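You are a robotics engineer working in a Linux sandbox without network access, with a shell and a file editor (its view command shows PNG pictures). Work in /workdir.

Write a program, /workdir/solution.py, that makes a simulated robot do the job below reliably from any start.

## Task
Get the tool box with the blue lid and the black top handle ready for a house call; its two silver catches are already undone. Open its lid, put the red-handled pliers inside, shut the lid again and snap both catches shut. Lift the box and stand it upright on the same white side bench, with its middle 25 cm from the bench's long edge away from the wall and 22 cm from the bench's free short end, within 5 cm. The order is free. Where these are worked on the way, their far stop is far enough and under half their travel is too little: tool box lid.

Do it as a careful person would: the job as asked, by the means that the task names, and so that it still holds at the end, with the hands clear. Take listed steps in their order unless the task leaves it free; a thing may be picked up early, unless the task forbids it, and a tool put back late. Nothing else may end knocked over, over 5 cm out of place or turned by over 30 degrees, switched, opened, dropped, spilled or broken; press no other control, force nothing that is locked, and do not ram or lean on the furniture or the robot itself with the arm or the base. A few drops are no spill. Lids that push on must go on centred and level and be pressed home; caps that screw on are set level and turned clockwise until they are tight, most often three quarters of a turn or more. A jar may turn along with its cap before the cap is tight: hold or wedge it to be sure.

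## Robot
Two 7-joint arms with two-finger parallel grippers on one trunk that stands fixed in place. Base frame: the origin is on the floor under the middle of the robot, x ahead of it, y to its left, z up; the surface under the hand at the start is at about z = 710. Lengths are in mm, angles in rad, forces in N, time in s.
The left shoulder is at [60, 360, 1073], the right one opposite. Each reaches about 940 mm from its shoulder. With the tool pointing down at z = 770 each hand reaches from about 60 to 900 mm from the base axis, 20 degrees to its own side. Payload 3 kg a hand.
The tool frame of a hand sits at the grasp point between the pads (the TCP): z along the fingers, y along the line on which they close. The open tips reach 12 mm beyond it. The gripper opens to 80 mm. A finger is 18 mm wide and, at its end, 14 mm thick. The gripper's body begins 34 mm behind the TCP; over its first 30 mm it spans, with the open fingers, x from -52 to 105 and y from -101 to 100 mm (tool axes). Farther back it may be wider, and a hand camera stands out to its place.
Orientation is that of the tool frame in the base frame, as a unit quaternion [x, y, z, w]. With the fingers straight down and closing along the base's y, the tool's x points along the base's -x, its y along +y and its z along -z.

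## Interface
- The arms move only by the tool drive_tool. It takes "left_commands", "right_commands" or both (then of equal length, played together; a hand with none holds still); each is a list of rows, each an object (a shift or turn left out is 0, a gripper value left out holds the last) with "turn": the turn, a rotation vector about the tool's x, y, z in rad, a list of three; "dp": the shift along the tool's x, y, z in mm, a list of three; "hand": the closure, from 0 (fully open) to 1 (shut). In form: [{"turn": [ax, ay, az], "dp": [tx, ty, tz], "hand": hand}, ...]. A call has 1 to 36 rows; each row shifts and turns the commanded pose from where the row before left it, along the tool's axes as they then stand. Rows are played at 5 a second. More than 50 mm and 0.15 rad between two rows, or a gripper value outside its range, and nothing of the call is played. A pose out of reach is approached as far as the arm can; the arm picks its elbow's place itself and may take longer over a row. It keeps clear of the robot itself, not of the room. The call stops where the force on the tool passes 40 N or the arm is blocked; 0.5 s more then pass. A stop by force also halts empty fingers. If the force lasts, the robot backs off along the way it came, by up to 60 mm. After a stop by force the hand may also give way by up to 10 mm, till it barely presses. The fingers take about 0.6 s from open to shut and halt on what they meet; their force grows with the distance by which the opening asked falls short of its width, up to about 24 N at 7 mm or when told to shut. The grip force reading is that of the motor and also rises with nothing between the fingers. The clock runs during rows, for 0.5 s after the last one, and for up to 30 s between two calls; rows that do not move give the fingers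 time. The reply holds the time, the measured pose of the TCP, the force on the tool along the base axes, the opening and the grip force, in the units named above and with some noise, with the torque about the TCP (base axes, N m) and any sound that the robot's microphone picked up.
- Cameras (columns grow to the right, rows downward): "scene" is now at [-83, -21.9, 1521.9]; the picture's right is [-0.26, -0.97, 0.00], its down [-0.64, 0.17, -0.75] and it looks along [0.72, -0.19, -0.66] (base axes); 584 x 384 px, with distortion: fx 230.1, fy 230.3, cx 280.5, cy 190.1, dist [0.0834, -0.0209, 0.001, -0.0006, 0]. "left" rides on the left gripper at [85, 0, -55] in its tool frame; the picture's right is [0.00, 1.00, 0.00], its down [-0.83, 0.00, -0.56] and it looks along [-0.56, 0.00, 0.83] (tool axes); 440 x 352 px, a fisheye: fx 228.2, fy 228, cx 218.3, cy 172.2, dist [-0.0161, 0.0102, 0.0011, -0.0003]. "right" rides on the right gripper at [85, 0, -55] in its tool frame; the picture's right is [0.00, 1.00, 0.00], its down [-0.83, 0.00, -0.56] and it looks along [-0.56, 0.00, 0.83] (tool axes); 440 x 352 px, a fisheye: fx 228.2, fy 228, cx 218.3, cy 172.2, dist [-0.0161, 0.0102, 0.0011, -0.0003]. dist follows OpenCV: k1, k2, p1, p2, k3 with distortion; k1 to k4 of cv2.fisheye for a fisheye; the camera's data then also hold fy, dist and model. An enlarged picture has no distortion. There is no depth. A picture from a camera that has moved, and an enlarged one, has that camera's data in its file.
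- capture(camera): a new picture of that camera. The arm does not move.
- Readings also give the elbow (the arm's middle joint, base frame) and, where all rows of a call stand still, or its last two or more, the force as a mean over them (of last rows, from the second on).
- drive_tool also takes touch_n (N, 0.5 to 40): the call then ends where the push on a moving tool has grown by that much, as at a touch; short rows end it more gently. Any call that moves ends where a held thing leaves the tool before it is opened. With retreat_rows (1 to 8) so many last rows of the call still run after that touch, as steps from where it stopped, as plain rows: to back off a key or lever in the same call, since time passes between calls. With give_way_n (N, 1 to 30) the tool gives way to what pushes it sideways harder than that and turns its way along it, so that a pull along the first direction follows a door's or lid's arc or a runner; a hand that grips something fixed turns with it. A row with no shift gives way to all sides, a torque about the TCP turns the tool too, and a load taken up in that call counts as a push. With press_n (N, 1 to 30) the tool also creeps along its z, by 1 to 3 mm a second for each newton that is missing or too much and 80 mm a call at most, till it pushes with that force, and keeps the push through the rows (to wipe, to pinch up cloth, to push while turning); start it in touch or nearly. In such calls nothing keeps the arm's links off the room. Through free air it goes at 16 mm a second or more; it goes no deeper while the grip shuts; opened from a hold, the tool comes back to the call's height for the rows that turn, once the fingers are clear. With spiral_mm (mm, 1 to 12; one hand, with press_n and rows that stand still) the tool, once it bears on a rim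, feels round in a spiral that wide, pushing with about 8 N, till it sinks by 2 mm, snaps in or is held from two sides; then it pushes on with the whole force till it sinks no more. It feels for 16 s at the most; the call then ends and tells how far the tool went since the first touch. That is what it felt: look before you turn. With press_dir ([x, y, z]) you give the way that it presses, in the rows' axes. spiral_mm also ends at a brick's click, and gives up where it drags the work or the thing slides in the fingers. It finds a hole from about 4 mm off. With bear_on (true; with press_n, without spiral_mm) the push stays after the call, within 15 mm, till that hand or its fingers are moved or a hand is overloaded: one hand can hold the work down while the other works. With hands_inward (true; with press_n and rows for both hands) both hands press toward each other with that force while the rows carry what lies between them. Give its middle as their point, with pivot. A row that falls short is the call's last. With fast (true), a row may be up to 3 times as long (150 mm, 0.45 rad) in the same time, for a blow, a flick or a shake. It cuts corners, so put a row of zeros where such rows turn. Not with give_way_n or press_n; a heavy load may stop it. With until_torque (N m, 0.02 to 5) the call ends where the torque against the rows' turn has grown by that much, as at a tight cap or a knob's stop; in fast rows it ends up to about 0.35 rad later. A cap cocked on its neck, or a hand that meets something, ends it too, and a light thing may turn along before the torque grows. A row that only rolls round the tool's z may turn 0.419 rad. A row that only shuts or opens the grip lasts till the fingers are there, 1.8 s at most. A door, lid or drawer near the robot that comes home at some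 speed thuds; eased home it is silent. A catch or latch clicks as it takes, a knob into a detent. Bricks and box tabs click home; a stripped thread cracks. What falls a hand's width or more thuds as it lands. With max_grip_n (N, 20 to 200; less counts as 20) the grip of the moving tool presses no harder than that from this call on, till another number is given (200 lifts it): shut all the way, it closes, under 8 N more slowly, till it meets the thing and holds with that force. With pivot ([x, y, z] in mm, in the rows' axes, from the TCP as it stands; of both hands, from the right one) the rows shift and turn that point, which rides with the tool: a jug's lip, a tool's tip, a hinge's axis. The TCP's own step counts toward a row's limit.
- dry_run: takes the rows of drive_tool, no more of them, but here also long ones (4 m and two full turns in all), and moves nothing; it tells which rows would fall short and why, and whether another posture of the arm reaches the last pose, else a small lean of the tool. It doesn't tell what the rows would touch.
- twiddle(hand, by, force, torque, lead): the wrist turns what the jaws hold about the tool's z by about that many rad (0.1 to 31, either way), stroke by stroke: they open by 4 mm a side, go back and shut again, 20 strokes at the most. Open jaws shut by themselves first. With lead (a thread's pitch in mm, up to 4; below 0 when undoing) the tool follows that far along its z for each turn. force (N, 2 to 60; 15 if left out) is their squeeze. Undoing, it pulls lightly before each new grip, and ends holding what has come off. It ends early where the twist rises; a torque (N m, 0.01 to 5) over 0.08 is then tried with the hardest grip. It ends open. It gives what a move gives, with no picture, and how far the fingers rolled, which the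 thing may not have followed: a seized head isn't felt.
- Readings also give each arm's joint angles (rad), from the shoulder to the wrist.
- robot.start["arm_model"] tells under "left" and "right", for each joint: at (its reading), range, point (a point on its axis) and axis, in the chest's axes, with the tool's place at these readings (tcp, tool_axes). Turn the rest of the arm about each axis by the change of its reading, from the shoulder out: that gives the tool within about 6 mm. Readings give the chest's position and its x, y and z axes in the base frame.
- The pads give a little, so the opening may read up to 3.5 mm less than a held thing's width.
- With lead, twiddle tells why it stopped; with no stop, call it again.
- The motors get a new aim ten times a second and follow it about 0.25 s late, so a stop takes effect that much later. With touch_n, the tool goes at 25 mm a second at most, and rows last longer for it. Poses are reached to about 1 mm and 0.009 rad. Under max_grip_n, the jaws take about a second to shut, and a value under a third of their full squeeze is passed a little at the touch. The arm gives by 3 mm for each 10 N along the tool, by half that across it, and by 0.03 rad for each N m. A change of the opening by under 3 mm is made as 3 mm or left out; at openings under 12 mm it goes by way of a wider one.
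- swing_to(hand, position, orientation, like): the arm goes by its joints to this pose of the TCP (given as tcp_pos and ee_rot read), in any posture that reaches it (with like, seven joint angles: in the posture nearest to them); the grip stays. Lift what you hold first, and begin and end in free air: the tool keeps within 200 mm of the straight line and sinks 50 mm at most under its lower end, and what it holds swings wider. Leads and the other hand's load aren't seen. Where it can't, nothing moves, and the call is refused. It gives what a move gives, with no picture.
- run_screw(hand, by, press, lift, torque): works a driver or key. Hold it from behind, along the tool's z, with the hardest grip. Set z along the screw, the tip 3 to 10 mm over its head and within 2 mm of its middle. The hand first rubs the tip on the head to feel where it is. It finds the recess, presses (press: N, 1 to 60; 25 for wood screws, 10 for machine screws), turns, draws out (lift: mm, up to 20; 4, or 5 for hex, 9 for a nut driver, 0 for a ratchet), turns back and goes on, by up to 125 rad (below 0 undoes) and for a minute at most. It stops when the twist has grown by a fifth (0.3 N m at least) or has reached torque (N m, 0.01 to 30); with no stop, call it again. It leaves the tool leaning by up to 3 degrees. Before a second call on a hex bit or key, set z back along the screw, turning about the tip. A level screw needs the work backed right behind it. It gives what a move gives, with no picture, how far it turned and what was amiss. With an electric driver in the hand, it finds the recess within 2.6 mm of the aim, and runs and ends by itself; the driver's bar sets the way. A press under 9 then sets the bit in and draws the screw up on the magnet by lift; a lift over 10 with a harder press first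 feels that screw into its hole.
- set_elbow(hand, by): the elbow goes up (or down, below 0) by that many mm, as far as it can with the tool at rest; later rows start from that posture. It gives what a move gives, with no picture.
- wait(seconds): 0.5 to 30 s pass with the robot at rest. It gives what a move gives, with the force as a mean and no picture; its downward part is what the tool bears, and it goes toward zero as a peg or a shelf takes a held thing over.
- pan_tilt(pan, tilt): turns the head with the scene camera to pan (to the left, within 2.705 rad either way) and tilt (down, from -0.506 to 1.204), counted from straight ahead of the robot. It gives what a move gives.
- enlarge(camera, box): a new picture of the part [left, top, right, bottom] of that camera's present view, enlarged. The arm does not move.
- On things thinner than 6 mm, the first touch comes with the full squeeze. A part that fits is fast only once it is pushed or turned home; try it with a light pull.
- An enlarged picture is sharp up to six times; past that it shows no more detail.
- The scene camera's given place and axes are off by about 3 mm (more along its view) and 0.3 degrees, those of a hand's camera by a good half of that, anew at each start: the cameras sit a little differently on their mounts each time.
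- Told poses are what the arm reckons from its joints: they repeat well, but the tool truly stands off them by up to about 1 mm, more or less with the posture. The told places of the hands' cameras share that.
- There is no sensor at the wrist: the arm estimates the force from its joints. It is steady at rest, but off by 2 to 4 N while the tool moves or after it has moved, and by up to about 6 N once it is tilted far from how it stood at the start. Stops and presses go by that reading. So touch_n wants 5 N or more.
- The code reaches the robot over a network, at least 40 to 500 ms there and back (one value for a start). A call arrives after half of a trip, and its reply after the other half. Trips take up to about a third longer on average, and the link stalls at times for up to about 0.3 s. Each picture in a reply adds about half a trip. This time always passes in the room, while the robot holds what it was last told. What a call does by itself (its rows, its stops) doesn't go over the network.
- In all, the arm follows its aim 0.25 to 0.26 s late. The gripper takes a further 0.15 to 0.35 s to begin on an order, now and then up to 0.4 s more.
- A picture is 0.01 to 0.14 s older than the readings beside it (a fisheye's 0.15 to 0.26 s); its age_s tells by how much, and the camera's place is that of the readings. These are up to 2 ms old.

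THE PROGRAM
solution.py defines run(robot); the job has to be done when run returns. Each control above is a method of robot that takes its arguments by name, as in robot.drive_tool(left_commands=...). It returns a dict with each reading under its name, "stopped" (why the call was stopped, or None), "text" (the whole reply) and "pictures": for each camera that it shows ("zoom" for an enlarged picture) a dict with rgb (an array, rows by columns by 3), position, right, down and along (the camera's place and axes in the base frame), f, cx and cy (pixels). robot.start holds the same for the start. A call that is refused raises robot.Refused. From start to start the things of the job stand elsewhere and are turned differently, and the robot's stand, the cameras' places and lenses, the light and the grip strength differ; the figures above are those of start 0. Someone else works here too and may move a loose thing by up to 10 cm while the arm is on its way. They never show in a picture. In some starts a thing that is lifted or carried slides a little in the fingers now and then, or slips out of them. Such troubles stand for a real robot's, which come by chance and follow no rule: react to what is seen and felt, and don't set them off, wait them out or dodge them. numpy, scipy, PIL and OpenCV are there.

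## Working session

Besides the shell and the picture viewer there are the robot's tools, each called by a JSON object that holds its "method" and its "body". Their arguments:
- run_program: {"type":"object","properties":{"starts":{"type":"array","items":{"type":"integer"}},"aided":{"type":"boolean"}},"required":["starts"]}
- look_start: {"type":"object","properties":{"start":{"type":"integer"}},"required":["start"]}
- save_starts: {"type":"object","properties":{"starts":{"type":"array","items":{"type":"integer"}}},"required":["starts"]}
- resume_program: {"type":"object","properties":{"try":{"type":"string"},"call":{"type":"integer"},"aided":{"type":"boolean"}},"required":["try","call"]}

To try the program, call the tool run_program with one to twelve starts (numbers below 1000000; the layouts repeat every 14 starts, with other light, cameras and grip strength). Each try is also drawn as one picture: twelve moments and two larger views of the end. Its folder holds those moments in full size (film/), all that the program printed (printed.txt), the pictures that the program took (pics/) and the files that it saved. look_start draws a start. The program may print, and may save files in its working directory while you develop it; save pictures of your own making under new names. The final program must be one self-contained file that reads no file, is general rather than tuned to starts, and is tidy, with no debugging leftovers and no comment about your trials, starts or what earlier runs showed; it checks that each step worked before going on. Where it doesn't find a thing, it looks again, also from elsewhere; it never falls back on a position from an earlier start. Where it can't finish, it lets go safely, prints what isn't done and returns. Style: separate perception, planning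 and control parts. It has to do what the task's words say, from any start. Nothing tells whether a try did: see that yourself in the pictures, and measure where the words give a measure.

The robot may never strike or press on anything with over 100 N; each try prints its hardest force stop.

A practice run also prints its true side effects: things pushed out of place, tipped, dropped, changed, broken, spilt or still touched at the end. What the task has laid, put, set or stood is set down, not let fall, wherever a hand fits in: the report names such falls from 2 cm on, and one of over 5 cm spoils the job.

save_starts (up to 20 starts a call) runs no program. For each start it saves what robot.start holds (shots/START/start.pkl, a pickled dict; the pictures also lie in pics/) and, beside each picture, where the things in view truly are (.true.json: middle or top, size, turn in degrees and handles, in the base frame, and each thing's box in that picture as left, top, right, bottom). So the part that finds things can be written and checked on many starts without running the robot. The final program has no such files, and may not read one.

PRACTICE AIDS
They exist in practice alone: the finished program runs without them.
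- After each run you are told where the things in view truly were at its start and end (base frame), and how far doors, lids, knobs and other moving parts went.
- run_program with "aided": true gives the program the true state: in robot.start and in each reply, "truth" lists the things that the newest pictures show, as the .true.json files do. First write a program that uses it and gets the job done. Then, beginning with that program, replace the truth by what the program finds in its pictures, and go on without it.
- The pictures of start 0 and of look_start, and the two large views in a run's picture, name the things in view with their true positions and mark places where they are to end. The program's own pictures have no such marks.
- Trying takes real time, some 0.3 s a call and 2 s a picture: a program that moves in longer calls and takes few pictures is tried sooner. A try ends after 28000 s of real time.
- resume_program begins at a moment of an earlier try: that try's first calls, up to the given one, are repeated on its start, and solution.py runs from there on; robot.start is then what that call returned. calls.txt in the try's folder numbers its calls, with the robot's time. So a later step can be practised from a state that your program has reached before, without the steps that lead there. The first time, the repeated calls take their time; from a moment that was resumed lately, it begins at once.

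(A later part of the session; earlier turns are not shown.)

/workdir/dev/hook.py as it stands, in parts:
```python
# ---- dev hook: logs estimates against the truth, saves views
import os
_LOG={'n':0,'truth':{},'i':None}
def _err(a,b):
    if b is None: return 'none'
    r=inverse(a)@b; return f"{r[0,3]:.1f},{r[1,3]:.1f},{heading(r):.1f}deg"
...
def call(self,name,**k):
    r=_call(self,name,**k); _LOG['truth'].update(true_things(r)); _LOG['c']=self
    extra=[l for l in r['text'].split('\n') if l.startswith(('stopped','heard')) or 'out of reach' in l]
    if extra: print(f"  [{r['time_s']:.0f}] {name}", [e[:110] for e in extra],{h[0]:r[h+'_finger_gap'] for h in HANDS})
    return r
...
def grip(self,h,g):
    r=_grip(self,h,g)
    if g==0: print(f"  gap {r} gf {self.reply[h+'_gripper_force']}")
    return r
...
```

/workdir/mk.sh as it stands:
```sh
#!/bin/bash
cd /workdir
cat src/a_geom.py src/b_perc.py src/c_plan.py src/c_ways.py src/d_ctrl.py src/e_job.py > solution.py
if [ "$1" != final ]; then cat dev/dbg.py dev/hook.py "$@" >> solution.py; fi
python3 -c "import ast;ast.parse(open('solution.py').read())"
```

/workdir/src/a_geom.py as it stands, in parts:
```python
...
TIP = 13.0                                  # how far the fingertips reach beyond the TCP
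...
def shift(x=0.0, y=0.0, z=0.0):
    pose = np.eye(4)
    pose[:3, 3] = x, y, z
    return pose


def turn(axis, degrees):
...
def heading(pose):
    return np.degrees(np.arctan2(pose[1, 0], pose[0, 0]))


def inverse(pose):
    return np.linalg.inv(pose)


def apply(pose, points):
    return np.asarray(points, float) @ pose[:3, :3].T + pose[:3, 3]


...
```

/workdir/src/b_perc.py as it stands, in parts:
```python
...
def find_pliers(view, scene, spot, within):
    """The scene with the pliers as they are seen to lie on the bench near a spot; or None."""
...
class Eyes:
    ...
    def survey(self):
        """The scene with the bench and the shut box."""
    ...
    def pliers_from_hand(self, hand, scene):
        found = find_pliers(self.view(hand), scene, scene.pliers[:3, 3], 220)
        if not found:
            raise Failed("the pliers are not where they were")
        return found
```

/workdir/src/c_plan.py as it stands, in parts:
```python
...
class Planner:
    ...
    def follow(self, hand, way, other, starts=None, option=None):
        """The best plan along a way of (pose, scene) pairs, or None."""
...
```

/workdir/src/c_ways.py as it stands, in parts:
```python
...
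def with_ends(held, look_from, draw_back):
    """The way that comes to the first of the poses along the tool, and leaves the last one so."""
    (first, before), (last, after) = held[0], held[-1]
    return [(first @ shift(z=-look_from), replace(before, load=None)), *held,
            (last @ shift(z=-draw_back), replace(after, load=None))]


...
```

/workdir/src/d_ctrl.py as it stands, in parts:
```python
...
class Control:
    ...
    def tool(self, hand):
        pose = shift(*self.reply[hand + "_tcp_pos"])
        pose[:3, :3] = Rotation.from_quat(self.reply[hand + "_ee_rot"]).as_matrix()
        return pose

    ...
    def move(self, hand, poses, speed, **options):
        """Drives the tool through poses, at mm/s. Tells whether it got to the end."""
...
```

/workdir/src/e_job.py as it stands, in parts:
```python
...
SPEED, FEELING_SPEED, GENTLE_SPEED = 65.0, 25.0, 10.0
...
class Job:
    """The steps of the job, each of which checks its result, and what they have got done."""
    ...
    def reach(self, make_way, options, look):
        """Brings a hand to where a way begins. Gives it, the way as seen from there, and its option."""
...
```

```bash
cd /workdir && head -40 runs/033_start6/printed.txt; echo ------; head -24 runs/033_start7/printed.txt; echo -----; head -50 runs/033_start8/printed.txt
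```

```text
 #2 scene box [1.0, 0.99] dz 0.3 lid 0.0 prior 2.1,1.9,-0.9deg fit 0.3,-1.9,0.2deg true lid -0.0
 #4 scene pliers [0.97, 0.48] 2.3,-1.5,0.5deg at [143.  351.1] 8 spread 0
[13] plan left 0.8 [12, 20, -90]
 #5 left box [1.0, 0.98] dz 0.6 lid 0.0 prior 0.3,-1.9,0.2deg fit -0.8,0.1,0.0deg true lid -0.0
  gap 8.4 gf 26.1
 #6 left box [0.99, 0.89] dz 0.8 lid 0.0 prior 4.9,-0.5,-0.2deg fit -0.3,0.0,-0.1deg true lid -0.0
[32] plan right 0.8 [(45, 45), 180, 150]
 #7 right box [0.97, 0.98] dz -0.7 lid 0.0 prior -0.3,0.0,-0.1deg fit 0.2,1.0,-0.3deg true lid -0.0
  gap 70.0 gf 26.3
 #8 right box [1.0, 1.0] dz -1.4 lid 104.7 prior 0.9,0.2,-0.3deg fit 0.7,-0.4,-0.3deg true lid 105.0
[69] plan left 1.9 [0, 0, 'none']
 #9 left pliers [0.92, 0.53] 3.9,-0.8,0.8deg at [132.4 350. ] 9 spread 0
  gap 0.0 gf 19.6
Could not put the pliers in: the jaws missed their hold
 #11 scene box [1.0, 0.99] dz 0.5 lid 105.0 prior 5.3,4.9,-0.3deg fit 0.6,-1.3,-0.0deg true lid 105.0
 #13 scene pliers [0.97, 0.44] 1.1,-2.6,-2.8deg at [ 74.6 321.5] 76 spread 6
[116] plan left 1.8 [0, 0, 'none']
 #14 left pliers [0.91, 0.4] 3.1,-2.3,-1.5deg at [ 74.6 323.5] 77 spread 6
  gap 53.5 gf 25.4
 #15 held [0.89, 0.89, 0.89] (array([-2.4,  0.6,  1.5]), array([-0. , -0.5,  0.4])) true tilt 5
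 #16 held [0.83, 0.81, 0.81] (array([-2.3,  1.3, -1.4]), array([ 0. , -0.7, -1.6])) true tilt 8
  [161] drive_tool ['stopped in row 11 (left hand): the force on the tool changed by as much as was asked; the commanded pose now l'] {'l': 53.5, 'r': 79.9}
 #17 in box True {'name': 'pliers', 'centre': [741.0, -15.0, 722.0], 'size': [173.0, 40.0, 16.0], 'yaw': -44.0, 'tilt': 1, 'foot_top_z': [712.0, 731.0], 'handles': [[717.0, 18.0, 721.0]]}
[168] plan right 0.7 [(25, 30), 180, 150]
 #18 right box [1.0, 1.0] dz -1.6 lid 104.8 prior 0.6,-1.3,-0.0deg fit 0.4,-0.7,-0.4deg true lid 105.0
  gap 69.7 gf 25.9
 #19 right box [0.97, 0.97] dz -0.9 lid 0.0 prior 1.5,0.7,-0.2deg fit -0.2,0.7,-0.3deg true lid -0.0
[206] plan left 0.4 [50, 0, 130]
 #20 left box [0.97, 0.95] dz 0.1 lid 0.0 prior -0.2,0.7,-0.3deg fit -1.1,0.2,-0.1deg true lid -0.0
 #20 catch -1 91.1 q 1.00 true 90.0
  gap 35.9 gf 26.1
[235] plan left 0.4 [33, 0, -90]
 #21 left box [0.97, 0.97] dz 0.4 lid 0.0 prior -0.4,0.9,-0.1deg fit 0.0,0.4,-0.3deg true lid -0.0
 #21 catch -1 12.5 q 0.98 true 12.4
  [246] drive_tool ['heard: click'] {'l': 55.2, 'r': 79.9}
  gap 55.2 gf 25.5
[249] plan left 0.4 [62, 0, 130]
 #22 left box [0.91, 0.8] dz 0.5 lid 0.0 prior 0.0,0.4,-0.3deg fit -0.2,-0.2,-0.2deg true lid -0.0
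 #22 catch 1 90.1 q 0.98 true 90.0
  gap 35.9 gf 25.9
------
 #2 scene box [1.0, 1.0] dz -2.1 lid 0.0 prior 1.3,2.4,-1.5deg fit -2.6,-2.5,-0.2deg true lid -0.0
 #4 scene pliers [0.93, 0.5] 4.0,-0.6,0.3deg at [205.4 222.4] -102 spread 0
[13] plan right 0.4 [0, 0, 180]
 #5 right pliers [0.9, 0.48] 4.5,-0.6,0.9deg at [205.4 221.9] -101 spread 0
  gap 48.9 gf 37.7
  [36] drive_tool ['stopped in row 10 (right hand): the force on the tool changed by as much as was asked; the commanded pose now '] {'l': 79.9, 'r': 48.9}
 #6 right pliers [0.9, 0.51] 5.3,-0.9,0.6deg at [165.8 298.1] -147 spread 0
[42] plan left 0.7 [(45, 45), 0, 150]
 #7 left box [0.92, 0.85] dz 2.9 lid 0.0 prior -2.6,-2.5,-0.2deg fit -1.8,1.0,0.1deg true lid -0.0
  [60] drive_tool ['stopped in row 10 (left hand): the force on the tool changed by as much as was asked; the commanded pose now l'] {'l': 79.9, 'r': 79.9}
  gap 69.9 gf 38.4
 #8 left box [0.98, 0.95] dz 2.1 lid 104.5 prior 2.8,0.4,-0.1deg fit -1.9,2.1,0.2deg true lid 105.0
[77] plan right 1.8 [35, 0, 'none']
 #9 right pliers [0.92, 0.5] 4.6,-1.2,0.5deg at [173.1 291.9] -147 spread -0
  gap 53.2 gf 37.5
 #10 held [0.81, 0.81, 0.81] (array([0.4, 0.2, 0.2]), array([-0. ,  1.5, -0.5])) true tilt 1
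 #11 held [0.7, 0.7, 0.7] (array([-1.4,  0.1,  1.4]), array([-0. ,  2.5, -0.6])) true tilt 0
  [128] drive_tool ['stopped in row 11 (right hand): the force on the tool changed by as much as was asked; the commanded pose now '] {'l': 79.7, 'r': 53.2}
 #12 in box True {'name': 'pliers', 'centre': [725.0, 12.0, 722.0], 'size': [173.0, 40.0, 16.0], 'yaw': -38.0, 'tilt': 1, 'foot_top_z': [712.0, 731.0], 'handles': [[698.0, 43.0, 721.0]]}
[134] plan left 0.7 [(45, 45), 0, 150]
 #13 left box [0.97, 0.95] dz 1.7 lid 104.7 prior -1.9,2.1,0.2deg fit -1.8,2.2,0.2deg true lid 105.0
  gap 69.9 gf 38.2
 #14 left box [0.98, 0.94] dz 3.3 lid 0.0 prior 4.8,0.1,0.4deg fit -2.1,0.4,0.2deg true lid -0.0
[174] plan left 0.4 [50, 0, 130]
-----
 #2 scene box [0.99, 0.98] dz 6.1 lid 0.0 prior -5.6,6.1,0.2deg fit -1.6,2.7,0.1deg true lid -0.0
 #4 scene pliers [0.97, 0.56] 2.0,7.2,-1.1deg at [ 212.3 -148.7] 44 spread 0
[12] plan left 0.3 [0, 38, 180]
 #5 left pliers [0.91, 0.49] 3.1,-0.0,0.6deg at [ 218.1 -153.1] 46 spread 0
  gap 54.3 gf 25.4
 #6 left pliers [0.92, 0.51] 3.0,0.1,1.1deg at [ 352.2 -117.5] 45 spread 0
[40] plan right 0.7 [12, -20, 90]
 #7 right box [0.99, 0.95] dz 0.5 lid 0.0 prior -1.6,2.7,0.1deg fit -0.3,-0.3,0.5deg true lid -0.0
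  gap 8.1 gf 26.2
 #8 right box [0.99, 0.89] dz 0.4 lid 0.0 prior 6.8,-0.7,0.5deg fit -0.1,-1.1,0.5deg true lid -0.0
[66] plan left 0.9 [(25, 30), 180, 150]
 #9 left box [0.99, 0.99] dz -0.4 lid 0.0 prior -0.1,-1.1,0.5deg fit -0.9,-2.1,0.3deg true lid -0.0
  gap 69.9 gf 26.0
 #10 left box [1.0, 1.0] dz -1.7 lid 104.6 prior 1.2,1.4,-0.1deg fit -1.3,0.2,0.1deg true lid 105.0
[106] plan left 1.6 [-35, 180, 'none']
 #11 left pliers [0.91, 0.51] 3.5,-0.1,1.0deg at [ 314.8 -114.3] 45 spread 0
  gap 53.6 gf 25.9
 #12 held [0.89, 0.89, 0.9] (array([ 13.9,   1.1, -21.8]), array([  0.4, -54.7,  -0.9])) true tilt 44
Could not put the pliers in: the pliers hang too low to pass the rim
 #14 scene box [1.0, 0.97] dz 6.9 lid 104.9 prior -8.1,9.0,0.1deg fit -0.9,2.3,-0.2deg true lid 105.0
 #16 scene pliers [0.97, 0.55] 2.9,5.9,-1.1deg at [ 310.5 -109.2] 43 spread 0
[156] plan left 1.6 [-35, 0, 'none']
 #17 left pliers [0.92, 0.51] 3.3,0.1,0.6deg at [ 314.8 -113. ] 45 spread 0
  gap 53.4 gf 26.2
 #18 held [0.89, 0.89, 0.89] (array([  6.6,   0.3, -14.3]), array([ -0.1, -29.6,   0.5])) true tilt 25
Could not put the pliers in: the pliers hang too low to pass the rim
 #20 scene box [1.0, 0.97] dz 7.0 lid 104.7 prior -8.1,8.0,-0.2deg fit -0.9,2.1,-0.2deg true lid 105.0
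 #22 scene pliers [0.96, 0.56] 3.6,5.2,-1.1deg at [ 310.7 -108.4] 44 spread 0
[208] plan left 1.6 [-35, 0, 'none']
 #23 left pliers [0.91, 0.53] 4.4,-0.2,0.7deg at [ 315.2 -111.7] 46 spread 0
  gap 53.4 gf 26.2
 #24 held [0.84, 0.84, 0.84] (array([ 0.4,  0.7, -3.5]), array([  0. , -10.3,  -0.2])) true tilt 4
 #25 held [0.79, 0.79, 0.79] (array([-3.8,  0.4,  0.4]), array([0. , 0.1, 0.2])) true tilt 4
  [251] drive_tool ['stopped in row 11 (left hand): the force on the tool changed by as much as was asked; the commanded pose now l'] {'l': 53.4, 'r': 79.8}
 #26 in box True {'name': 'pliers', 'centre': [795.0, 155.0, 722.0], 'size': [173.0, 40.0, 16.0], 'yaw': 45.0, 'tilt': 1, 'foot_top_z': [712.0, 731.0], 'handles': [[761.0, 132.0, 721.0]]}
[257] plan left 1.0 [(25, 30), 180, 150]
 #27 left box [1.0, 1.0] dz -2.1 lid 104.7 prior -0.9,2.1,-0.2deg fit -1.7,-0.4,0.1deg true lid 105.0
  gap 69.9 gf 26.0
 #28 left box [0.99, 0.97] dz -0.3 lid 0.0 prior 2.6,-0.4,0.1deg fit 0.3,-1.2,0.3deg true lid -0.0
[286] plan right 0.5 [50, 0, 130]
 #29 right box [1.0, 0.99] dz 0.1 lid 0.0 prior 0.3,-1.2,0.3deg fit -0.3,-0.2,0.4deg true lid -0.0
 #29 catch -1 90.7 q 1.00 true 90.0
  gap 35.9 gf 26.0
[313] plan left 0.3 [33, 0, 90]
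 #30 left box [0.96, 0.94] dz -0.8 lid 0.0 prior -1.4,-0.2,0.2deg fit -0.4,-0.2,-0.1deg true lid -0.0
 #30 catch -1 12.4 q 0.95 true 11.0
  [333] drive_tool ['heard: click'] {'l': 53.8, 'r': 79.8}
  gap 53.8 gf 25.2
[336] plan right 0.3 [50, 0, 130]
 #31 right box [0.99, 0.99] dz -0.8 lid 0.0 prior 0.3,-0.2,-0.1deg fit 0.4,-0.5,0.5deg true lid -0.0
```

View /workdir/runs/033_start8/film.png

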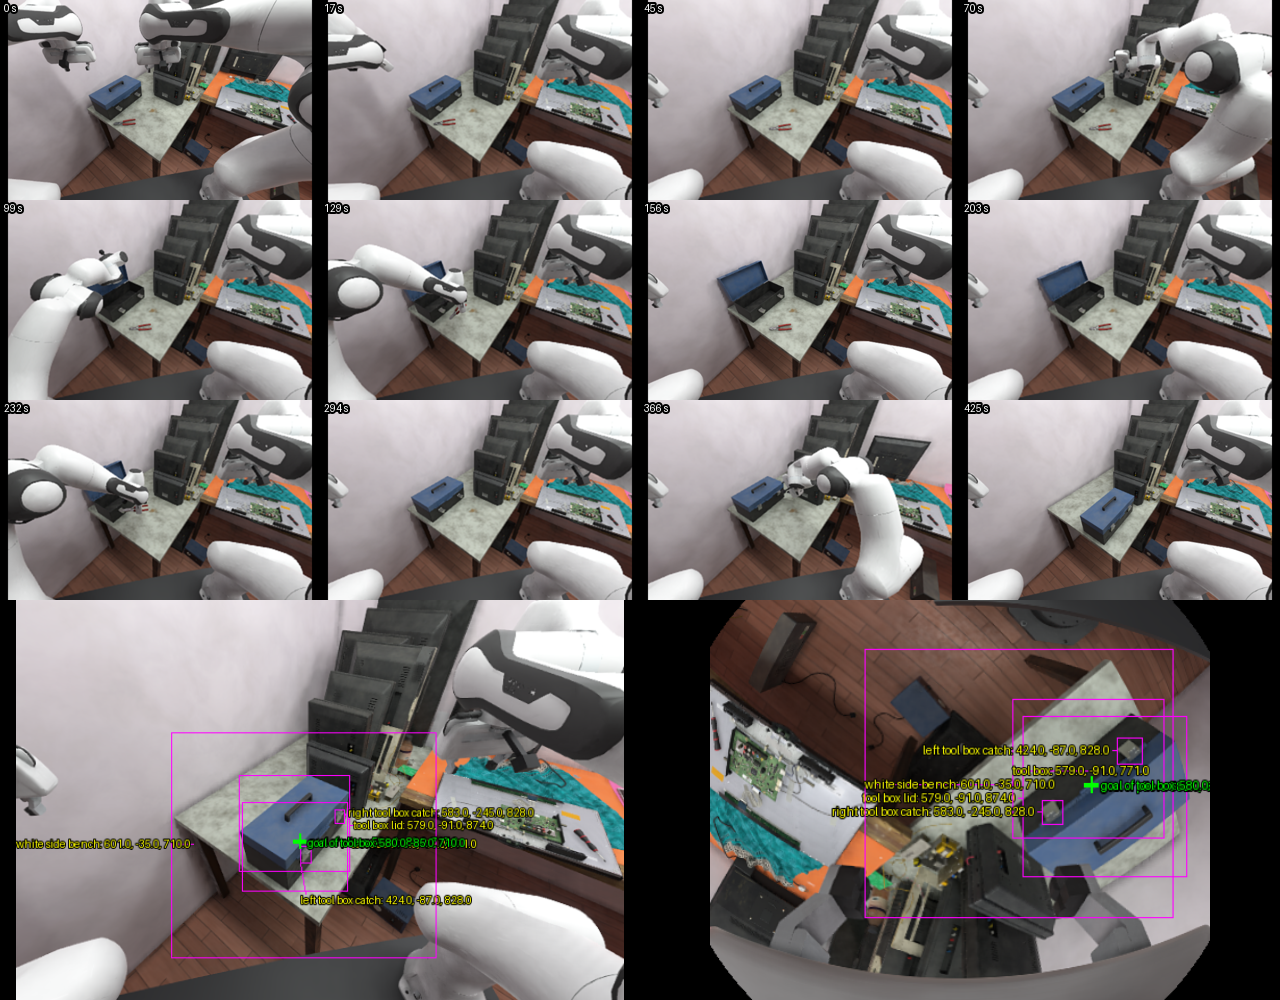

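```bash
cd /workdir && python3 - <<'E'
s=open('dev/hook.py').read()
s=s.replace("import os\n","""import os, builtins
def print(*a):
    line=' '.join(str(x) for x in a)
    with open('log.txt','a') as f: f.write(line+'\\n')
    if line.startswith(('Could','Not done','The tool box')) or 'thud' in line: builtins.print(line[:200])
""",1)
open('dev/hook.py','w').write(s)
E
./mk.sh
```

```text
(no output)
```

{"method": "run_program", "body": {"starts": [9,10,11,12,13,1,3], "aided": true}}

```text
start 9: the program ran to its end; ended at 252 s after 117 calls; force stops 0; side effects: none; picture: runs/034_start9/film.png
truly, at the start (base frame, mm): tool box lid middle [745.0, 93.0, 874.0], turned to -0.0 degrees (shut 0.0, open 105.0); pliers middle [473.0, -192.0, 718.0], turned -104.0 degrees; tool box middle [745.0, 94.0, 771.0], turned -146.0 degrees; left tool box catch middle [766.0, 262.0, 796.0], turned to 90.0 degrees (shut 0.0, open 90.0); right tool box catch middle [581.0, 136.0, 796.0], turned to 90.0 degrees (shut 0.0, open 90.0); white side bench top [601.0, -35.0, 710.0], turned -135.0 degrees
truly, at the end (base frame, mm): tool box lid middle [574.0, -78.0, 874.0], turned to -0.0 degrees (shut 0.0, open 105.0); tool box middle [573.0, -77.0, 771.0], turned -135.0 degrees; left tool box catch middle [577.0, 77.0, 828.0], turned to 0.0 degrees (shut 0.0, open 90.0); right tool box catch middle [419.0, -82.0, 828.0], turned to 0.0 degrees (shut 0.0, open 90.0)
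truly, parts that move: tool box lid turns from 0 (shut) to 105 (open) degrees: -0 at the start, -0 to 105 on the way, -0 at the end; left tool box catch turns from 0 (shut) to 90 (open) degrees: 90 at the start, -0 to 90 on the way, 0 at the end; right tool box catch turns from 0 (shut) to 90 (open) degrees: 90 at the start, -0 to 90 on the way, 0 at the end
  [141] drive_tool ['heard: thud'] {'l': 79.7, 'r': 80.0}
The tool box is packed, latched and in its place.

start 10: the program ran to its end; ended at 300 s after 146 calls; force stops 0; side effects: none; picture: runs/034_start10/film.png
truly, at the start (base frame, mm): tool box lid middle [823.0, 144.0, 874.0], turned to -0.0 degrees (shut 0.0, open 105.0); pliers middle [402.0, -55.0, 718.0], turned 41.0 degrees; tool box middle [822.0, 143.0, 771.0], turned -45.0 degrees; left tool box catch middle [653.0, 133.0, 796.0], turned to 90.0 degrees (shut 0.0, open 90.0); right tool box catch middle [811.0, -26.0, 796.0], turned to 90.0 degrees (shut 0.0, open 90.0); white side bench top [601.0, -35.0, 710.0], turned -135.0 degrees
truly, at the end (base frame, mm): tool box lid middle [587.0, -81.0, 874.0], turned to -0.0 degrees (shut 0.0, open 105.0); tool box middle [586.0, -81.0, 771.0], turned -45.0 degrees; left tool box catch middle [432.0, -77.0, 828.0], turned to 0.0 degrees (shut 0.0, open 90.0); right tool box catch middle [590.0, -235.0, 828.0], turned to 0.0 degrees (shut 0.0, open 90.0); white side bench top [601.0, -35.0, 710.0], turned -135.0 degrees
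truly, parts that move: tool box lid turns from 0 (shut) to 105 (open) degrees: -0 at the start, -0 to 105 on the way, -0 at the end; left tool box catch turns from 0 (shut) to 90 (open) degrees: 90 at the start, -0 to 90 on the way, 0 at the end; right tool box catch turns from 0 (shut) to 90 (open) degrees: 90 at the start, -0 to 90 on the way, 0 at the end
The tool box is packed, latched and in its place.

start 11: the program ran to its end; ended at 348 s after 175 calls; force stops 0; side effects: none; picture: runs/034_start11/film.png
truly, at the start (base frame, mm): tool box lid middle [878.0, 200.0, 874.0], turned to -0.0 degrees (shut 0.0, open 105.0); pliers middle [688.0, 52.0, 718.0], turned 149.0 degrees; tool box middle [878.0, 199.0, 771.0], turned -45.0 degrees; left tool box catch middle [709.0, 189.0, 796.0], turned to 90.0 degrees (shut 0.0, open 90.0); right tool box catch middle [867.0, 30.0, 796.0], turned to 90.0 degrees (shut 0.0, open 90.0); white side bench top [601.0, -35.0, 710.0], turned -135.0 degrees; portable television middle [830.0, -288.0, 835.0], turned -135.0 degrees; small black monitor middle [960.0, -317.0, 910.0], turned -135.0 degrees
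truly, at the end (base frame, mm): tool box lid middle [579.0, -97.0, 874.0], turned to -0.0 degrees (shut 0.0, open 105.0); tool box middle [579.0, -98.0, 771.0], turned -46.0 degrees; left tool box catch middle [424.0, -92.0, 828.0], turned to 0.0 degrees (shut 0.0, open 90.0); right tool box catch middle [581.0, -252.0, 828.0], turned to 0.0 degrees (shut 0.0, open 90.0); white side bench top [601.0, -35.0, 710.0], turned -135.0 degrees
truly, parts that move: tool box lid turns from 0 (shut) to 105 (open) degrees: -0 at the start, -0 to 105 on the way, -0 at the end; left tool box catch turns from 0 (shut) to 90 (open) degrees: 90 at the start, -0 to 90 on the way, 0 at the end; right tool box catch turns from 0 (shut) to 90 (open) degrees: 90 at the start, -0 to 90 on the way, 0 at the end
The tool box is packed, latched and in its place.

start 12: the program ran to its end; ended at 149 s after 109 calls; force stops 0; side effects: field box was dragged, not carried; picture: runs/034_start12/film.png
truly, at the start (base frame, mm): tool box lid middle [818.0, 25.0, 874.0], turned to -0.0 degrees (shut 0.0, open 105.0); pliers middle [352.0, -116.0, 718.0], turned 114.0 degrees; tool box middle [817.0, 26.0, 771.0], turned -121.0 degrees; left tool box catch middle [766.0, 187.0, 796.0], turned to 90.0 degrees (shut 0.0, open 90.0); right tool box catch middle [651.0, -5.0, 796.0], turned to 90.0 degrees (shut 0.0, open 90.0); white side bench top [566.0, -71.0, 710.0], turned -135.0 degrees; portable television middle [795.0, -324.0, 835.0], turned -135.0 degrees
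truly, at the end (base frame, mm): tool box lid middle [909.0, -24.0, 926.0], turned to 105.0 degrees (shut 0.0, open 105.0); pliers middle [436.0, -172.0, 718.0], turned 77.0 degrees; tool box middle [760.0, 63.0, 771.0], turned -120.0 degrees; left tool box catch middle [707.0, 223.0, 796.0], turned to 90.0 degrees (shut 0.0, open 90.0); right tool box catch middle [594.0, 30.0, 796.0], turned to 90.0 degrees (shut 0.0, open 90.0); white side bench top [566.0, -71.0, 710.0], turned -135.0 degrees
truly, parts that move: tool box lid turns from 0 (shut) to 105 (open) degrees: -0 at the start, -0 to 105 on the way, 105 at the end; left tool box catch turns from 0 (shut) to 90 (open) degrees: 90 at the start, 90 to 90 on the way, 90 at the end; right tool box catch turns from 0 (shut) to 90 (open) degrees: 90 at the start, 90 to 90 on the way, 90 at the end
Could not put the pliers in: the jaws missed their hold
Could not put the pliers in: neither arm can get there
Could not put the pliers in: neither arm can get there
Could not put the pliers in: neither arm can get there
Could not put the pliers in: neither arm can get there
Could not put the pliers in: neither arm can get there
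Could not put the pliers in: neither arm can get there
Could not put the pliers in: neither arm can get there
Not done: find the pliers, put the pliers in, shut the lid, snap the left catch, snap the right catch, carry the box to its place

start 13: the program ran to its end; ended at 266 s after 128 calls; force stops 0; side effects: none; picture: runs/034_start13/film.png
truly, at the start (base frame, mm): tool box lid middle [767.0, 105.0, 874.0], turned to -0.0 degrees (shut 0.0, open 105.0); pliers middle [527.0, -210.0, 718.0], turned -150.0 degrees; tool box middle [766.0, 105.0, 771.0], turned -33.0 degrees; left tool box catch middle [603.0, 59.0, 796.0], turned to 90.0 degrees (shut 0.0, open 90.0); right tool box catch middle [791.0, -63.0, 796.0], turned to 90.0 degrees (shut 0.0, open 90.0); white side bench top [636.0, -71.0, 710.0], turned -135.0 degrees
truly, at the end (base frame, mm): tool box lid middle [613.0, -129.0, 874.0], turned to -0.0 degrees (shut 0.0, open 105.0); tool box middle [613.0, -129.0, 771.0], turned -45.0 degrees; left tool box catch middle [458.0, -125.0, 828.0], turned to 0.0 degrees (shut 0.0, open 90.0); right tool box catch middle [616.0, -284.0, 828.0], turned to 0.0 degrees (shut 0.0, open 90.0); white side bench top [636.0, -71.0, 710.0], turned -135.0 degrees
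truly, parts that move: tool box lid turns from 0 (shut) to 105 (open) degrees: -0 at the start, -0 to 105 on the way, -0 at the end; left tool box catch turns from 0 (shut) to 90 (open) degrees: 90 at the start, -0 to 90 on the way, 0 at the end; right tool box catch turns from 0 (shut) to 90 (open) degrees: 90 at the start, -0 to 90 on the way, 0 at the end
The tool box is packed, latched and in its place.

start 1: the program ran to its end; ended at 341 s after 145 calls; force stops 0; side effects: none; picture: runs/034_start1/film.png
truly, at the start (base frame, mm): tool box lid middle [823.0, 73.0, 874.0], turned to -0.0 degrees (shut 0.0, open 105.0); pliers middle [463.0, -81.0, 718.0], turned 52.0 degrees; tool box middle [822.0, 73.0, 771.0], turned -45.0 degrees; left tool box catch middle [653.0, 62.0, 796.0], turned to 90.0 degrees (shut 0.0, open 90.0); right tool box catch middle [811.0, -96.0, 796.0], turned to 90.0 degrees (shut 0.0, open 90.0); white side bench top [530.0, -177.0, 710.0], turned -135.0 degrees
truly, at the end (base frame, mm): tool box lid middle [514.0, -230.0, 874.0], turned to -0.0 degrees (shut 0.0, open 105.0); tool box middle [513.0, -231.0, 771.0], turned -44.0 degrees; left tool box catch middle [359.0, -228.0, 828.0], turned to 0.0 degrees (shut 0.0, open 90.0); right tool box catch middle [519.0, -385.0, 828.0], turned to 0.0 degrees (shut 0.0, open 90.0); white side bench top [530.0, -177.0, 710.0], turned -135.0 degrees
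truly, parts that move: tool box lid turns from 0 (shut) to 105 (open) degrees: -0 at the start, -0 to 105 on the way, -0 at the end; left tool box catch turns from 0 (shut) to 90 (open) degrees: 90 at the start, -0 to 90 on the way, 0 at the end; right tool box catch turns from 0 (shut) to 90 (open) degrees: 90 at the start, -0 to 90 on the way, 0 at the end
The tool box is packed, latched and in its place.

start 3: the program ran to its end; ended at 288 s after 144 calls; force stops 0; side effects: none; picture: runs/034_start3/film.png
truly, at the start (base frame, mm): tool box lid middle [779.0, -61.0, 874.0], turned to -0.0 degrees (shut 0.0, open 105.0); pliers middle [417.0, -50.0, 718.0], turned 70.0 degrees; tool box middle [779.0, -60.0, 771.0], turned -134.0 degrees; left tool box catch middle [766.0, 108.0, 796.0], turned to 90.0 degrees (shut 0.0, open 90.0); right tool box catch middle [610.0, -52.0, 796.0], turned to 90.0 degrees (shut 0.0, open 90.0); white side bench top [636.0, 0.0, 710.0], turned -135.0 degrees; portable television middle [866.0, -253.0, 835.0], turned -135.0 degrees
truly, at the end (base frame, mm): tool box lid middle [620.0, -55.0, 874.0], turned to -0.0 degrees (shut 0.0, open 105.0); tool box middle [619.0, -54.0, 771.0], turned -135.0 degrees; left tool box catch middle [624.0, 100.0, 828.0], turned to 0.0 degrees (shut 0.0, open 90.0); right tool box catch middle [465.0, -58.0, 828.0], turned to 0.0 degrees (shut 0.0, open 90.0); white side bench top [636.0, 0.0, 710.0], turned -135.0 degrees
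truly, parts that move: tool box lid turns from 0 (shut) to 105 (open) degrees: -0 at the start, -0 to 105 on the way, -0 at the end; left tool box catch turns from 0 (shut) to 90 (open) degrees: 90 at the start, -0 to 90 on the way, 0 at the end; right tool box catch turns from 0 (shut) to 90 (open) degrees: 90 at the start, -0 to 90 on the way, 0 at the end
The tool box is packed, latched and in its place.
```

```bash
cd /workdir && head -32 runs/034_start12/log.txt | cut -c1-200; grep -h "held\|gap [0-9]\." runs/034_start*/log.txt | cut -c1-150; grep -B6 -A3 thud runs/034_start9/log.txt | cut -c1-200
```

```text
 #2 scene box [1.0, 0.93] dz 6.3 lid 0.0 prior -11.9,5.9,1.1deg fit -4.9,1.1,-0.1deg true lid -0.0
 #4 scene pliers [0.95, 0.51] 6.5,2.9,-1.1deg at [333.7 367.3] 144 spread 0
[13] plan left 0.8 [12, 20, -90]
 #5 left box [1.0, 0.93] dz 0.7 lid 0.0 prior -4.9,1.1,-0.1deg fit -0.6,0.2,0.1deg true lid -0.0
  gap 8.0 gf 38.1
 #6 left box [1.0, 0.9] dz 0.6 lid 0.0 prior 6.1,1.4,-0.7deg fit 0.0,0.0,0.0deg true lid -0.0
[38] plan left 1.5 [(45, 45), 0, 150]
 #7 left box [0.8, 0.82] dz 0.3 lid 0.0 prior 0.0,0.0,0.0deg fit -0.3,-1.1,0.3deg true lid -0.0
  gap 70.0 gf 38.1
 #8 left box [1.0, 1.0] dz 0.1 lid 104.9 prior 1.7,-0.3,0.2deg fit -0.9,0.9,0.5deg true lid 105.0
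[68] plan left 1.7 [0, 0, 'none']
 #9 left pliers [0.92, 0.5] 3.0,1.0,0.3deg at [276.4 361.4] 144 spread -0
  gap 0.0 gf 27.6
Could not put the pliers in: the jaws missed their hold
 #11 scene box [0.92, 1.0] dz 6.1 lid 105.4 prior -8.3,2.2,0.5deg fit -4.6,0.7,-0.2deg true lid 105.0
 #13 scene pliers [0.96, 0.35] 4.5,-5.0,-13.5deg at [182.2 370.9] 94 spread 27
Could not put the pliers in: neither arm can get there
 #15 scene box [0.9, 0.99] dz 5.6 lid 105.8 prior -9.1,20.1,4.8deg fit -5.0,0.3,-0.2deg true lid 105.0
 #17 scene pliers [0.97, 0.34] 4.4,-5.0,-13.5deg at [183.1 371. ] 94 spread 27
Could not put the pliers in: neither arm can get there
 #19 scene box [0.93, 0.99] dz 4.9 lid 106.2 prior -9.1,20.4,4.8deg fit -5.4,0.0,-0.1deg true lid 105.0
 #21 scene pliers [0.96, 0.35] 4.5,-5.0,-13.5deg at [183.9 371.1] 94 spread 27
Could not put the pliers in: neither arm can get there
 #23 scene box [0.93, 0.99] dz 5.1 lid 106.2 prior -9.1,20.6,4.9deg fit -5.3,0.1,-0.1deg true lid 105.0
 #25 scene pliers [0.97, 0.34] 4.4,-5.0,-13.5deg at [183.7 371. ] 94 spread 27
Could not put the pliers in: neither arm can get there
 #27 scene box [0.93, 0.99] dz 5.1 lid 106.1 prior -9.1,20.6,4.9deg fit -5.3,0.1,-0.1deg true lid 105.0
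 #29 scene pliers [0.96, 0.35] 4.4,-5.0,-13.5deg at [183.7 371.1] 94 spread 27
Could not put the pliers in: neither arm can get there
 #31 scene box [0.93, 0.99] dz 5.1 lid 106.2 prior -9.1,20.6,4.9deg fit -5.3,0.1,-0.1deg true lid 105.0
 #33 scene pliers [0.96, 0.35] 4.3,-4.9,-13.5deg at [183.7 371. ] 94 spread 27
Could not put the pliers in: neither arm can get there
  gap 8.5 gf 20.9
 #10 held [0.84, 0.84, 0.84] (array([-2.7,  0.1,  3.6]), array([-0. ,  3.4, -0.3])) true tilt 0
 #11 held [0.82, 0.82, 0.82] (array([-0.7,  0.5, -0. ]), array([-0. ,  1.1, -0.6])) true tilt 2
  gap 7.9 gf 41.5
 #10 held [0.83, 0.83, 0.59] (array([-0.3, -0.3,  0.6]), array([-0. ,  1.2, -0.9])) true tilt 0
 #11 held [0.74, 0.74, 0.74] (array([-3.5,  0.6,  3.8]), array([-0.1,  5.5, -1.4])) true tilt 1
  gap 8.4 gf 39.2
  gap 8.0 gf 39.0
 #14 held [0.86, 0.86, 0.54] (array([-0.2, -0.6,  1.3]), array([-0. ,  1.5, -0.1])) true tilt 0
 #15 held [0.78, 0.78, 0.78] (array([-0.6, -0.4,  4. ]), array([-0. ,  4.9, -0.3])) true tilt 0
  gap 8.0 gf 38.1
  gap 0.0 gf 27.6
 #8 held [0.8, 0.8, 0.8] (array([ 1. , -0.5, -0.6]), array([-0. , -0.1,  0.4])) true tilt 0
 #9 held [0.83, 0.83, 0.83] (array([-1.4, -0. ,  0.5]), array([-0. ,  0.6, -0.2])) true tilt 1
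  gap 8.0 gf 42.8
 #10 held [0.77, 0.46, 0.39] (array([-1.7, -0.5,  6.3]), array([0. , 5.7, 0.1])) true tilt 1
 #11 held [0.7, 0.7, 0.69] (array([-0.5, -0. ,  4.5]), array([-0. ,  4.9, -0.3])) true tilt 1
 #8 held [0.83, 0.83, 0.83] (array([ 0.5, -0.2,  0.3]), array([-0. ,  2.2, -0.3])) true tilt 0
 #9 held [0.73, 0.73, 0.73] (array([-1. , -0.2,  0.8]), array([-0. ,  1.6, -0.9])) true tilt 0
 #9 held [0.73, 0.73, 0.73] (array([-1. , -0.2,  0.8]), array([-0. ,  1.6, -0.9])) true tilt 0
  [101] drive_tool ['stopped in row 11 (right hand): the force on the tool changed by as much as was asked; the commanded pose now '] {'l': 79.8, 'r': 53.0}
 #10 in box True {'name': 'pliers', 'centre': [693.0, 52.0, 722.0], 'size': [173.0, 40.0, 16.0], 'yaw': -58.0, 'tilt': 1, 'foot_top_z': [712.0, 731.0], 'handles': [[678.0, 90.0, 721.0]]}
[108] plan left 0.3 [(45, 45), 0, 150]
 #11 left box [0.95, 0.95] dz -0.2 lid 105.0 prior 0.4,-10.0,-1.3deg fit 0.2,-3.0,-0.2deg true lid 105.0
  gap 69.8 gf 35.1
  [141] drive_tool ['heard: thud'] {'l': 79.7, 'r': 80.0}
 #12 left box [0.97, 0.89] dz 0.3 lid 0.0 prior 5.2,0.9,-0.2deg fit -0.4,-0.5,-0.3deg true lid -0.0
[144] plan left 0.4 [62, 0, 130]
 #13 left box [0.91, 0.76] dz -0.2 lid 0.0 prior -0.4,-0.5,-0.3deg fit -0.2,0.7,-0.3deg true lid -0.0
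```

View /workdir/runs/034_start12/film.png

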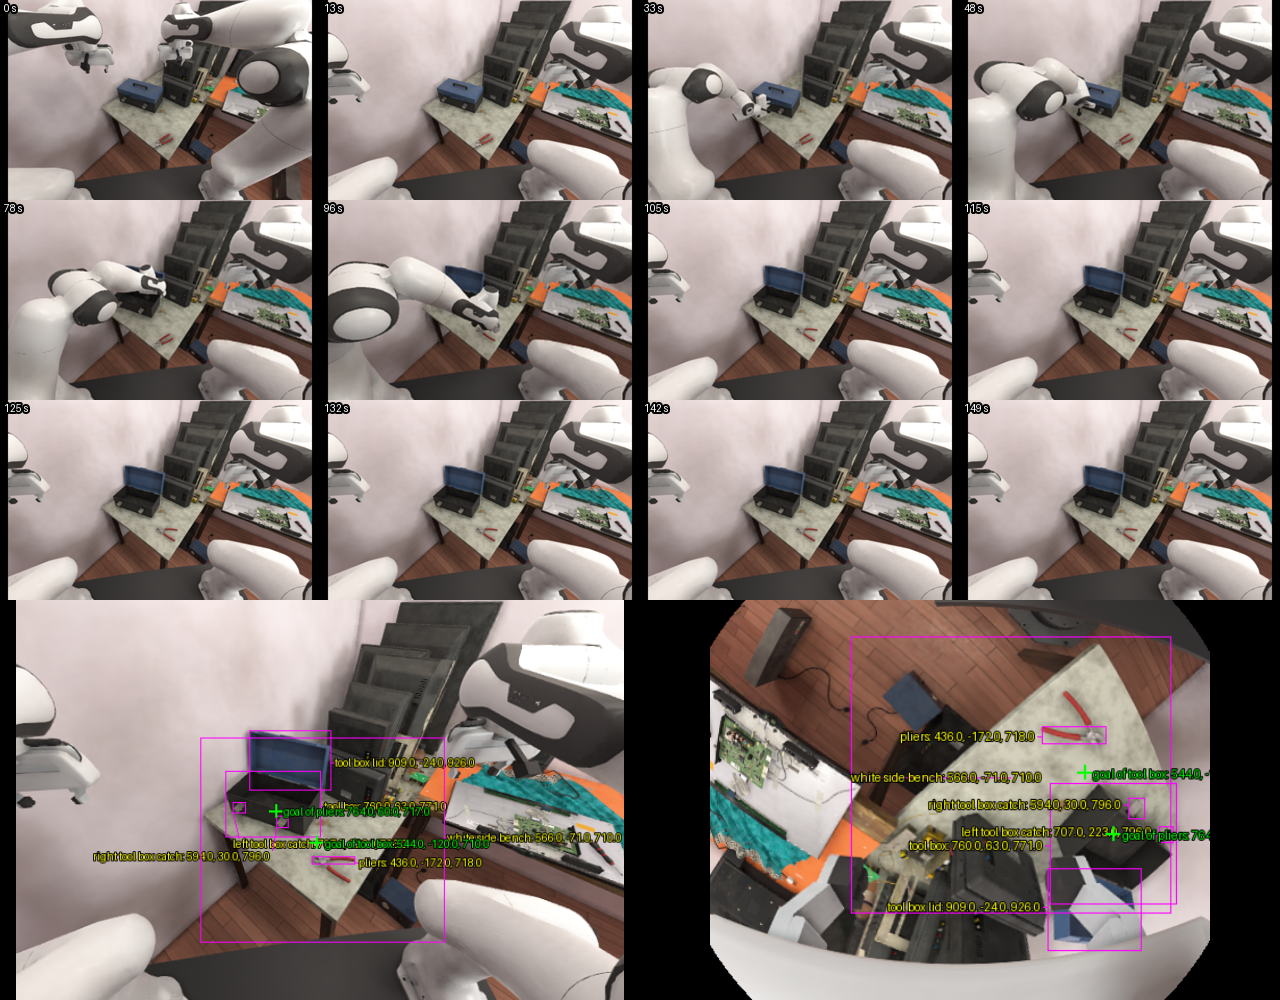

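```bash
cd /workdir && cat tmp/t7.py; cat dev/lib.py; ls dev tmp; cat > dev/x30.py <<'E'
def run(robot):
    job=Job(robot); c=job.control
    job.survey(); job.find_pliers()
    def dw(scene,option):
        lean,angle=option
        tip=lambda place: shift(*apply(place,(-42,0,12)))@turn('z',angle)@turn('x',180)@turn('y',-lean)@shift(z=-TIP)
        d=turn('z',angle)[:3,0]*100
        return with_ends([(tip(scene.pliers),scene),(shift(*d)@tip(scene.pliers),scene)],125,125)
    for press,sgn in ((12,90),(6,-90),(20,90)):
        opts=[(20,heading(job.scene.pliers)+sgn)]
        hand,way,opt=job.reach(dw,opts,job.eyes.pliers_from_hand)
        before=job.scene.pliers
        c.grip(hand,0)
        job.follow(hand,[way[0][0],way[1][0]@shift(z=-25)])
        c.move(hand,[way[1][0]@shift(z=8)],FEELING_SPEED,touch_n=6)
        print('Could touch',(inverse(way[1][0])@c.tool(hand))[:3,3])
        d=way[2][0][:3,3]-way[1][0][:3,3]
        down=(c.tool(hand)[:3,:3].T@(0,0,-1)).tolist()
        c.call('drive_tool',**{hand+'_commands':[{}]*5},press_n=press,press_dir=down); c.aim[hand]=c.tool(hand)
        c.move(hand,[shift(*d)@c.aim[hand]],30,press_n=press,press_dir=down)
        print('Could drag',(inverse(way[2][0])@c.tool(hand))[:3,3],c.reply[hand+'_force'],c.reply['stopped'])
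        c.aim[hand]=c.tool(hand)
        c.move(hand,[way[-1][0]],SPEED); c.grip(hand,80)
        job.scene=job.eyes.pliers_from_hand(hand,job.scene)
        print('Could moved',_err(before,job.scene.pliers),job.scene.spread)
E
./mk.sh dev/x30.py
```

```text
exec(open('/workdir/dev/lib.py').read())
P=Planner(start(0))
def f(p): return 'NONE' if p is None else f"{p.hand[0]}{p.cost:.1f}{str(p.option).replace(' ','')}"
for i in [int(a) for a in sys.argv[1:]] or range(14):
    t0=time.time(); s=true_scene(i); o=with_lid_open(P,s); c=replace(o,lid=0); up=replace(c,catches=(7,7)); pull=distance(s.box,o.box)
    st=P.choose(stow_way,o,STOW_OPTIONS); x=''
    if st is None or st.cost>4:
        p=P.choose(shift_way,s,shift_options(P,o))
        x='shift NONE' if p is None else f'shift {p.hand[0]}{p.cost:.1f} {apply(inverse(s.bench),p.option[0][:3,3])[:2]} {heading(inverse(s.pliers)@p.option[0]):.0f} {p.option[1:]} -> '+f(P.choose(stow_way,replace(o,pliers=p.option[0]),STOW_OPTIONS))
    print(i,f'pull {pull:.0f}',f(P.choose(partial(pulling_way,pull+6),s,PULL_OPTIONS)) if pull else '','open',f(P.choose(opening_way,c,LID_OPTIONS)),f(P.choose(shutting_way,o,LID_OPTIONS)),'| stow',f(st),x,'pl',apply(inverse(s.bench),s.pliers[:3,3])[:2],f'{time.time()-t0:.0f}s')
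    print('     ',[f(P.choose(partial(swing_way,d),c,SWING_OPTIONS)) for d in SIDES],[f(P.choose(partial(squeeze_way,d),up,SQUEEZE_OPTIONS)) for d in SIDES],f(P.choose(partial(carry_way,0),up,CARRY_OPTIONS)),flush=True)
import json,pickle,sys,os,glob
_src=''.join(open('/workdir/'+f).read() for f in ['src/a_geom.py','src/b_perc.py','src/c_plan.py','src/c_ways.py','src/d_ctrl.py','src/e_job.py','dev/dbg.py'] if os.path.exists('/workdir/'+f))
exec(_src)
def start(i): return pickle.load(open(f'/workdir/shots/{i}/start.pkl','rb'))
def truths(i): return {k['name']:k for k in json.load(open(f'/workdir/shots/{i}/pics/000_scene.true.json'))['things']}
def true_scene(i):
    t=truths(i); return Scene(true_bench(i),504,true_box(t),pliers=true_pliers(t))
from PIL import Image
def err(a,b):
    if b is None: return '       none        '
    r=inverse(a)@b; return f"{r[0,3]:6.1f}{r[1,3]:6.1f}{heading(r):7.1f}"
def overlay(v,sc,colours=("blue","dark"),k=3,reach=4):
    im=cv2.resize(v.rgb.clip(0,255).astype(np.uint8),None,fx=k,fy=k,interpolation=cv2.INTER_CUBIC)
    o=outline_samples(v,sc,colours); px=v.project(part_points(box_parts(sc),o.part,o.place))
    e,f=find_edges(v,px,o,reach)
    for p,q,ff in zip(px,e,f):
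        cv2.circle(im,tuple(np.round((p+.5)*k-.5).astype(int)),1,(255,255,0) if ff else (255,0,0),-1)
        if ff: cv2.circle(im,tuple(np.round((q+.5)*k-.5).astype(int)),1,(0,255,0),-1)
    return im
def show(ims,cols=3,out='/workdir/tmp/v.png'):
    w=max(i.shape[1] for i in ims);h=max(i.shape[0] for i in ims); cols=min(cols,len(ims))
    W=Image.new('RGB',(w*cols,h*((len(ims)+cols-1)//cols)))
    for k,i in enumerate(ims): W.paste(Image.fromarray(i),(w*(k%cols),h*(k//cols)))
    W.save(out)
def why(P,hand,way):
    arm=P.arms[hand]; q=P.postures_at(hand,way[0][0]); other=P.parked[other_hand(hand)]
    if not len(q): return 'no posture'
    for k,((a,_),(b,sc)) in enumerate(zip(way[:1]+way,way)):
        for pose in densify([a,b],35,.15)[1:]:
            m,arr=arm.solve(q,pose,4); good=arr&(np.abs(m-q).max(1)<.5)
            M=np.column_stack([arm.slack(m),*P.gaps(hand,m,sc,other)]); ok=good&(M>(0.06,12,2)).all(1)
            if not ok.any():
                j=np.argmax(good*1000+np.min(M/(0.06,12,2),axis=1))
                c,r=arm.spheres(m[j]); g=gap_to_blocks(c,box_blocks(sc))-r; w=gap_to_blocks(c,room_blocks(sc))-r
                return f'seg {k}/{len(way)} arrived {good[j]} M {M[j].round(2).tolist()} box sph {g.argmin()}:{g.min():.0f} room sph {w[0,1:].argmin()+1}:{w[0,1:].min():.0f} q {m[j]} at {apply(inverse(sc.box),pose[:3,3])}'
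            q=m[ok]
    return 'ok'

def load(f):
    d,args,t=pickle.load(open(f,'rb')); v=View.__new__(View); v.__dict__.update(d); v.rgb=v.rgb.astype(np.float32); v.red=redness(cv2.GaussianBlur(v.rgb,(0,0),.7))
    if getattr(v,'camera','scene')!='scene' and not hasattr(v,'cal') and 'held' not in f:
        v.origin=v.origin+v.tool[:3,:3]@mount_error(v,v.tool,79.9); v.cal=True
    return v,[Scene(**a) if isinstance(a,dict) else a for a in args],t
dev:
base.py
dbg.py
e1.py
e10.py
e11.py
e2.py
e3.py
e4.py
e5.py
e6.py
e7.py
e8.py
e9.py
hook.py
lib.py
mont.py
truth.py
x1.py
x2.py
x3.py
x4.py
x5.py
x6.py
x7.py
x8.py

tmp:
a.png
a.txt
b.txt
c1.py
c2.py
cal.py
f1.py
f2.py
f3.py
m0.png
m1.png
m2.png
m3.png
meas.py
meas2.py
ns.py
o1.py
ortho.py
ov.py
ov2.py
ov3.py
p1.py
p2.py
p3.py
t1.py
t2.py
t3.py
t4.py
t5.py
t6.py
t7.py
t8.py
v.png
```

{"method": "run_program", "body": {"starts": [10], "aided": true}}

```text
start 10: the program ran to its end; ended at 92 s after 53 calls; force stops 0; side effects: none; picture: runs/035_start10/film.png
truly, at the start (base frame, mm): tool box lid middle [823.0, 144.0, 874.0], turned to -0.0 degrees (shut 0.0, open 105.0); pliers middle [402.0, -55.0, 718.0], turned 41.0 degrees; tool box middle [822.0, 143.0, 771.0], turned -45.0 degrees; left tool box catch middle [653.0, 133.0, 796.0], turned to 90.0 degrees (shut 0.0, open 90.0); right tool box catch middle [811.0, -26.0, 796.0], turned to 90.0 degrees (shut 0.0, open 90.0); white side bench top [601.0, -35.0, 710.0], turned -135.0 degrees
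truly, at the end (base frame, mm): tool box lid middle [823.0, 144.0, 874.0], turned to -0.0 degrees (shut 0.0, open 105.0); pliers middle [526.0, -73.0, 718.0], turned 81.0 degrees; tool box middle [822.0, 143.0, 771.0], turned -45.0 degrees; left tool box catch middle [653.0, 133.0, 796.0], turned to 90.0 degrees (shut 0.0, open 90.0); right tool box catch middle [811.0, -26.0, 796.0], turned to 90.0 degrees (shut 0.0, open 90.0); white side bench top [601.0, -35.0, 710.0], turned -135.0 degrees; portable television middle [830.0, -288.0, 835.0], turned -135.0 degrees
truly, parts that move: tool box lid turns from 0 (shut) to 105 (open) degrees: -0 at the start, -0 to -0 on the way, -0 at the end; left tool box catch turns from 0 (shut) to 90 (open) degrees: 90 at the start, 90 to 90 on the way, 90 at the end; right tool box catch turns from 0 (shut) to 90 (open) degrees: 90 at the start, 90 to 90 on the way, 90 at the end
Could touch [ 0.1 -1.1 -1.9]
Could drag [-3.  -1.7 -0.3] [-5.5, 6.5, 12.9] None
Could moved 2.5,96.3,-0.6deg 0.35531919593107925
Could touch [-0.3 -0.3 -2.1]
Could drag [-1.4  0.4 -0.5] [5.0, -4.9, 5.7] None
Could moved -6.9,-69.8,43.7deg 1.3068622827238798
Could touch [ 0.2 -0.  -2.7]
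Could drag [-3.1  2.3 -1.1] [-14.8, 4.8, 23.9] None
Could moved 5.5,95.7,-2.9deg 0.7804302474820973
```

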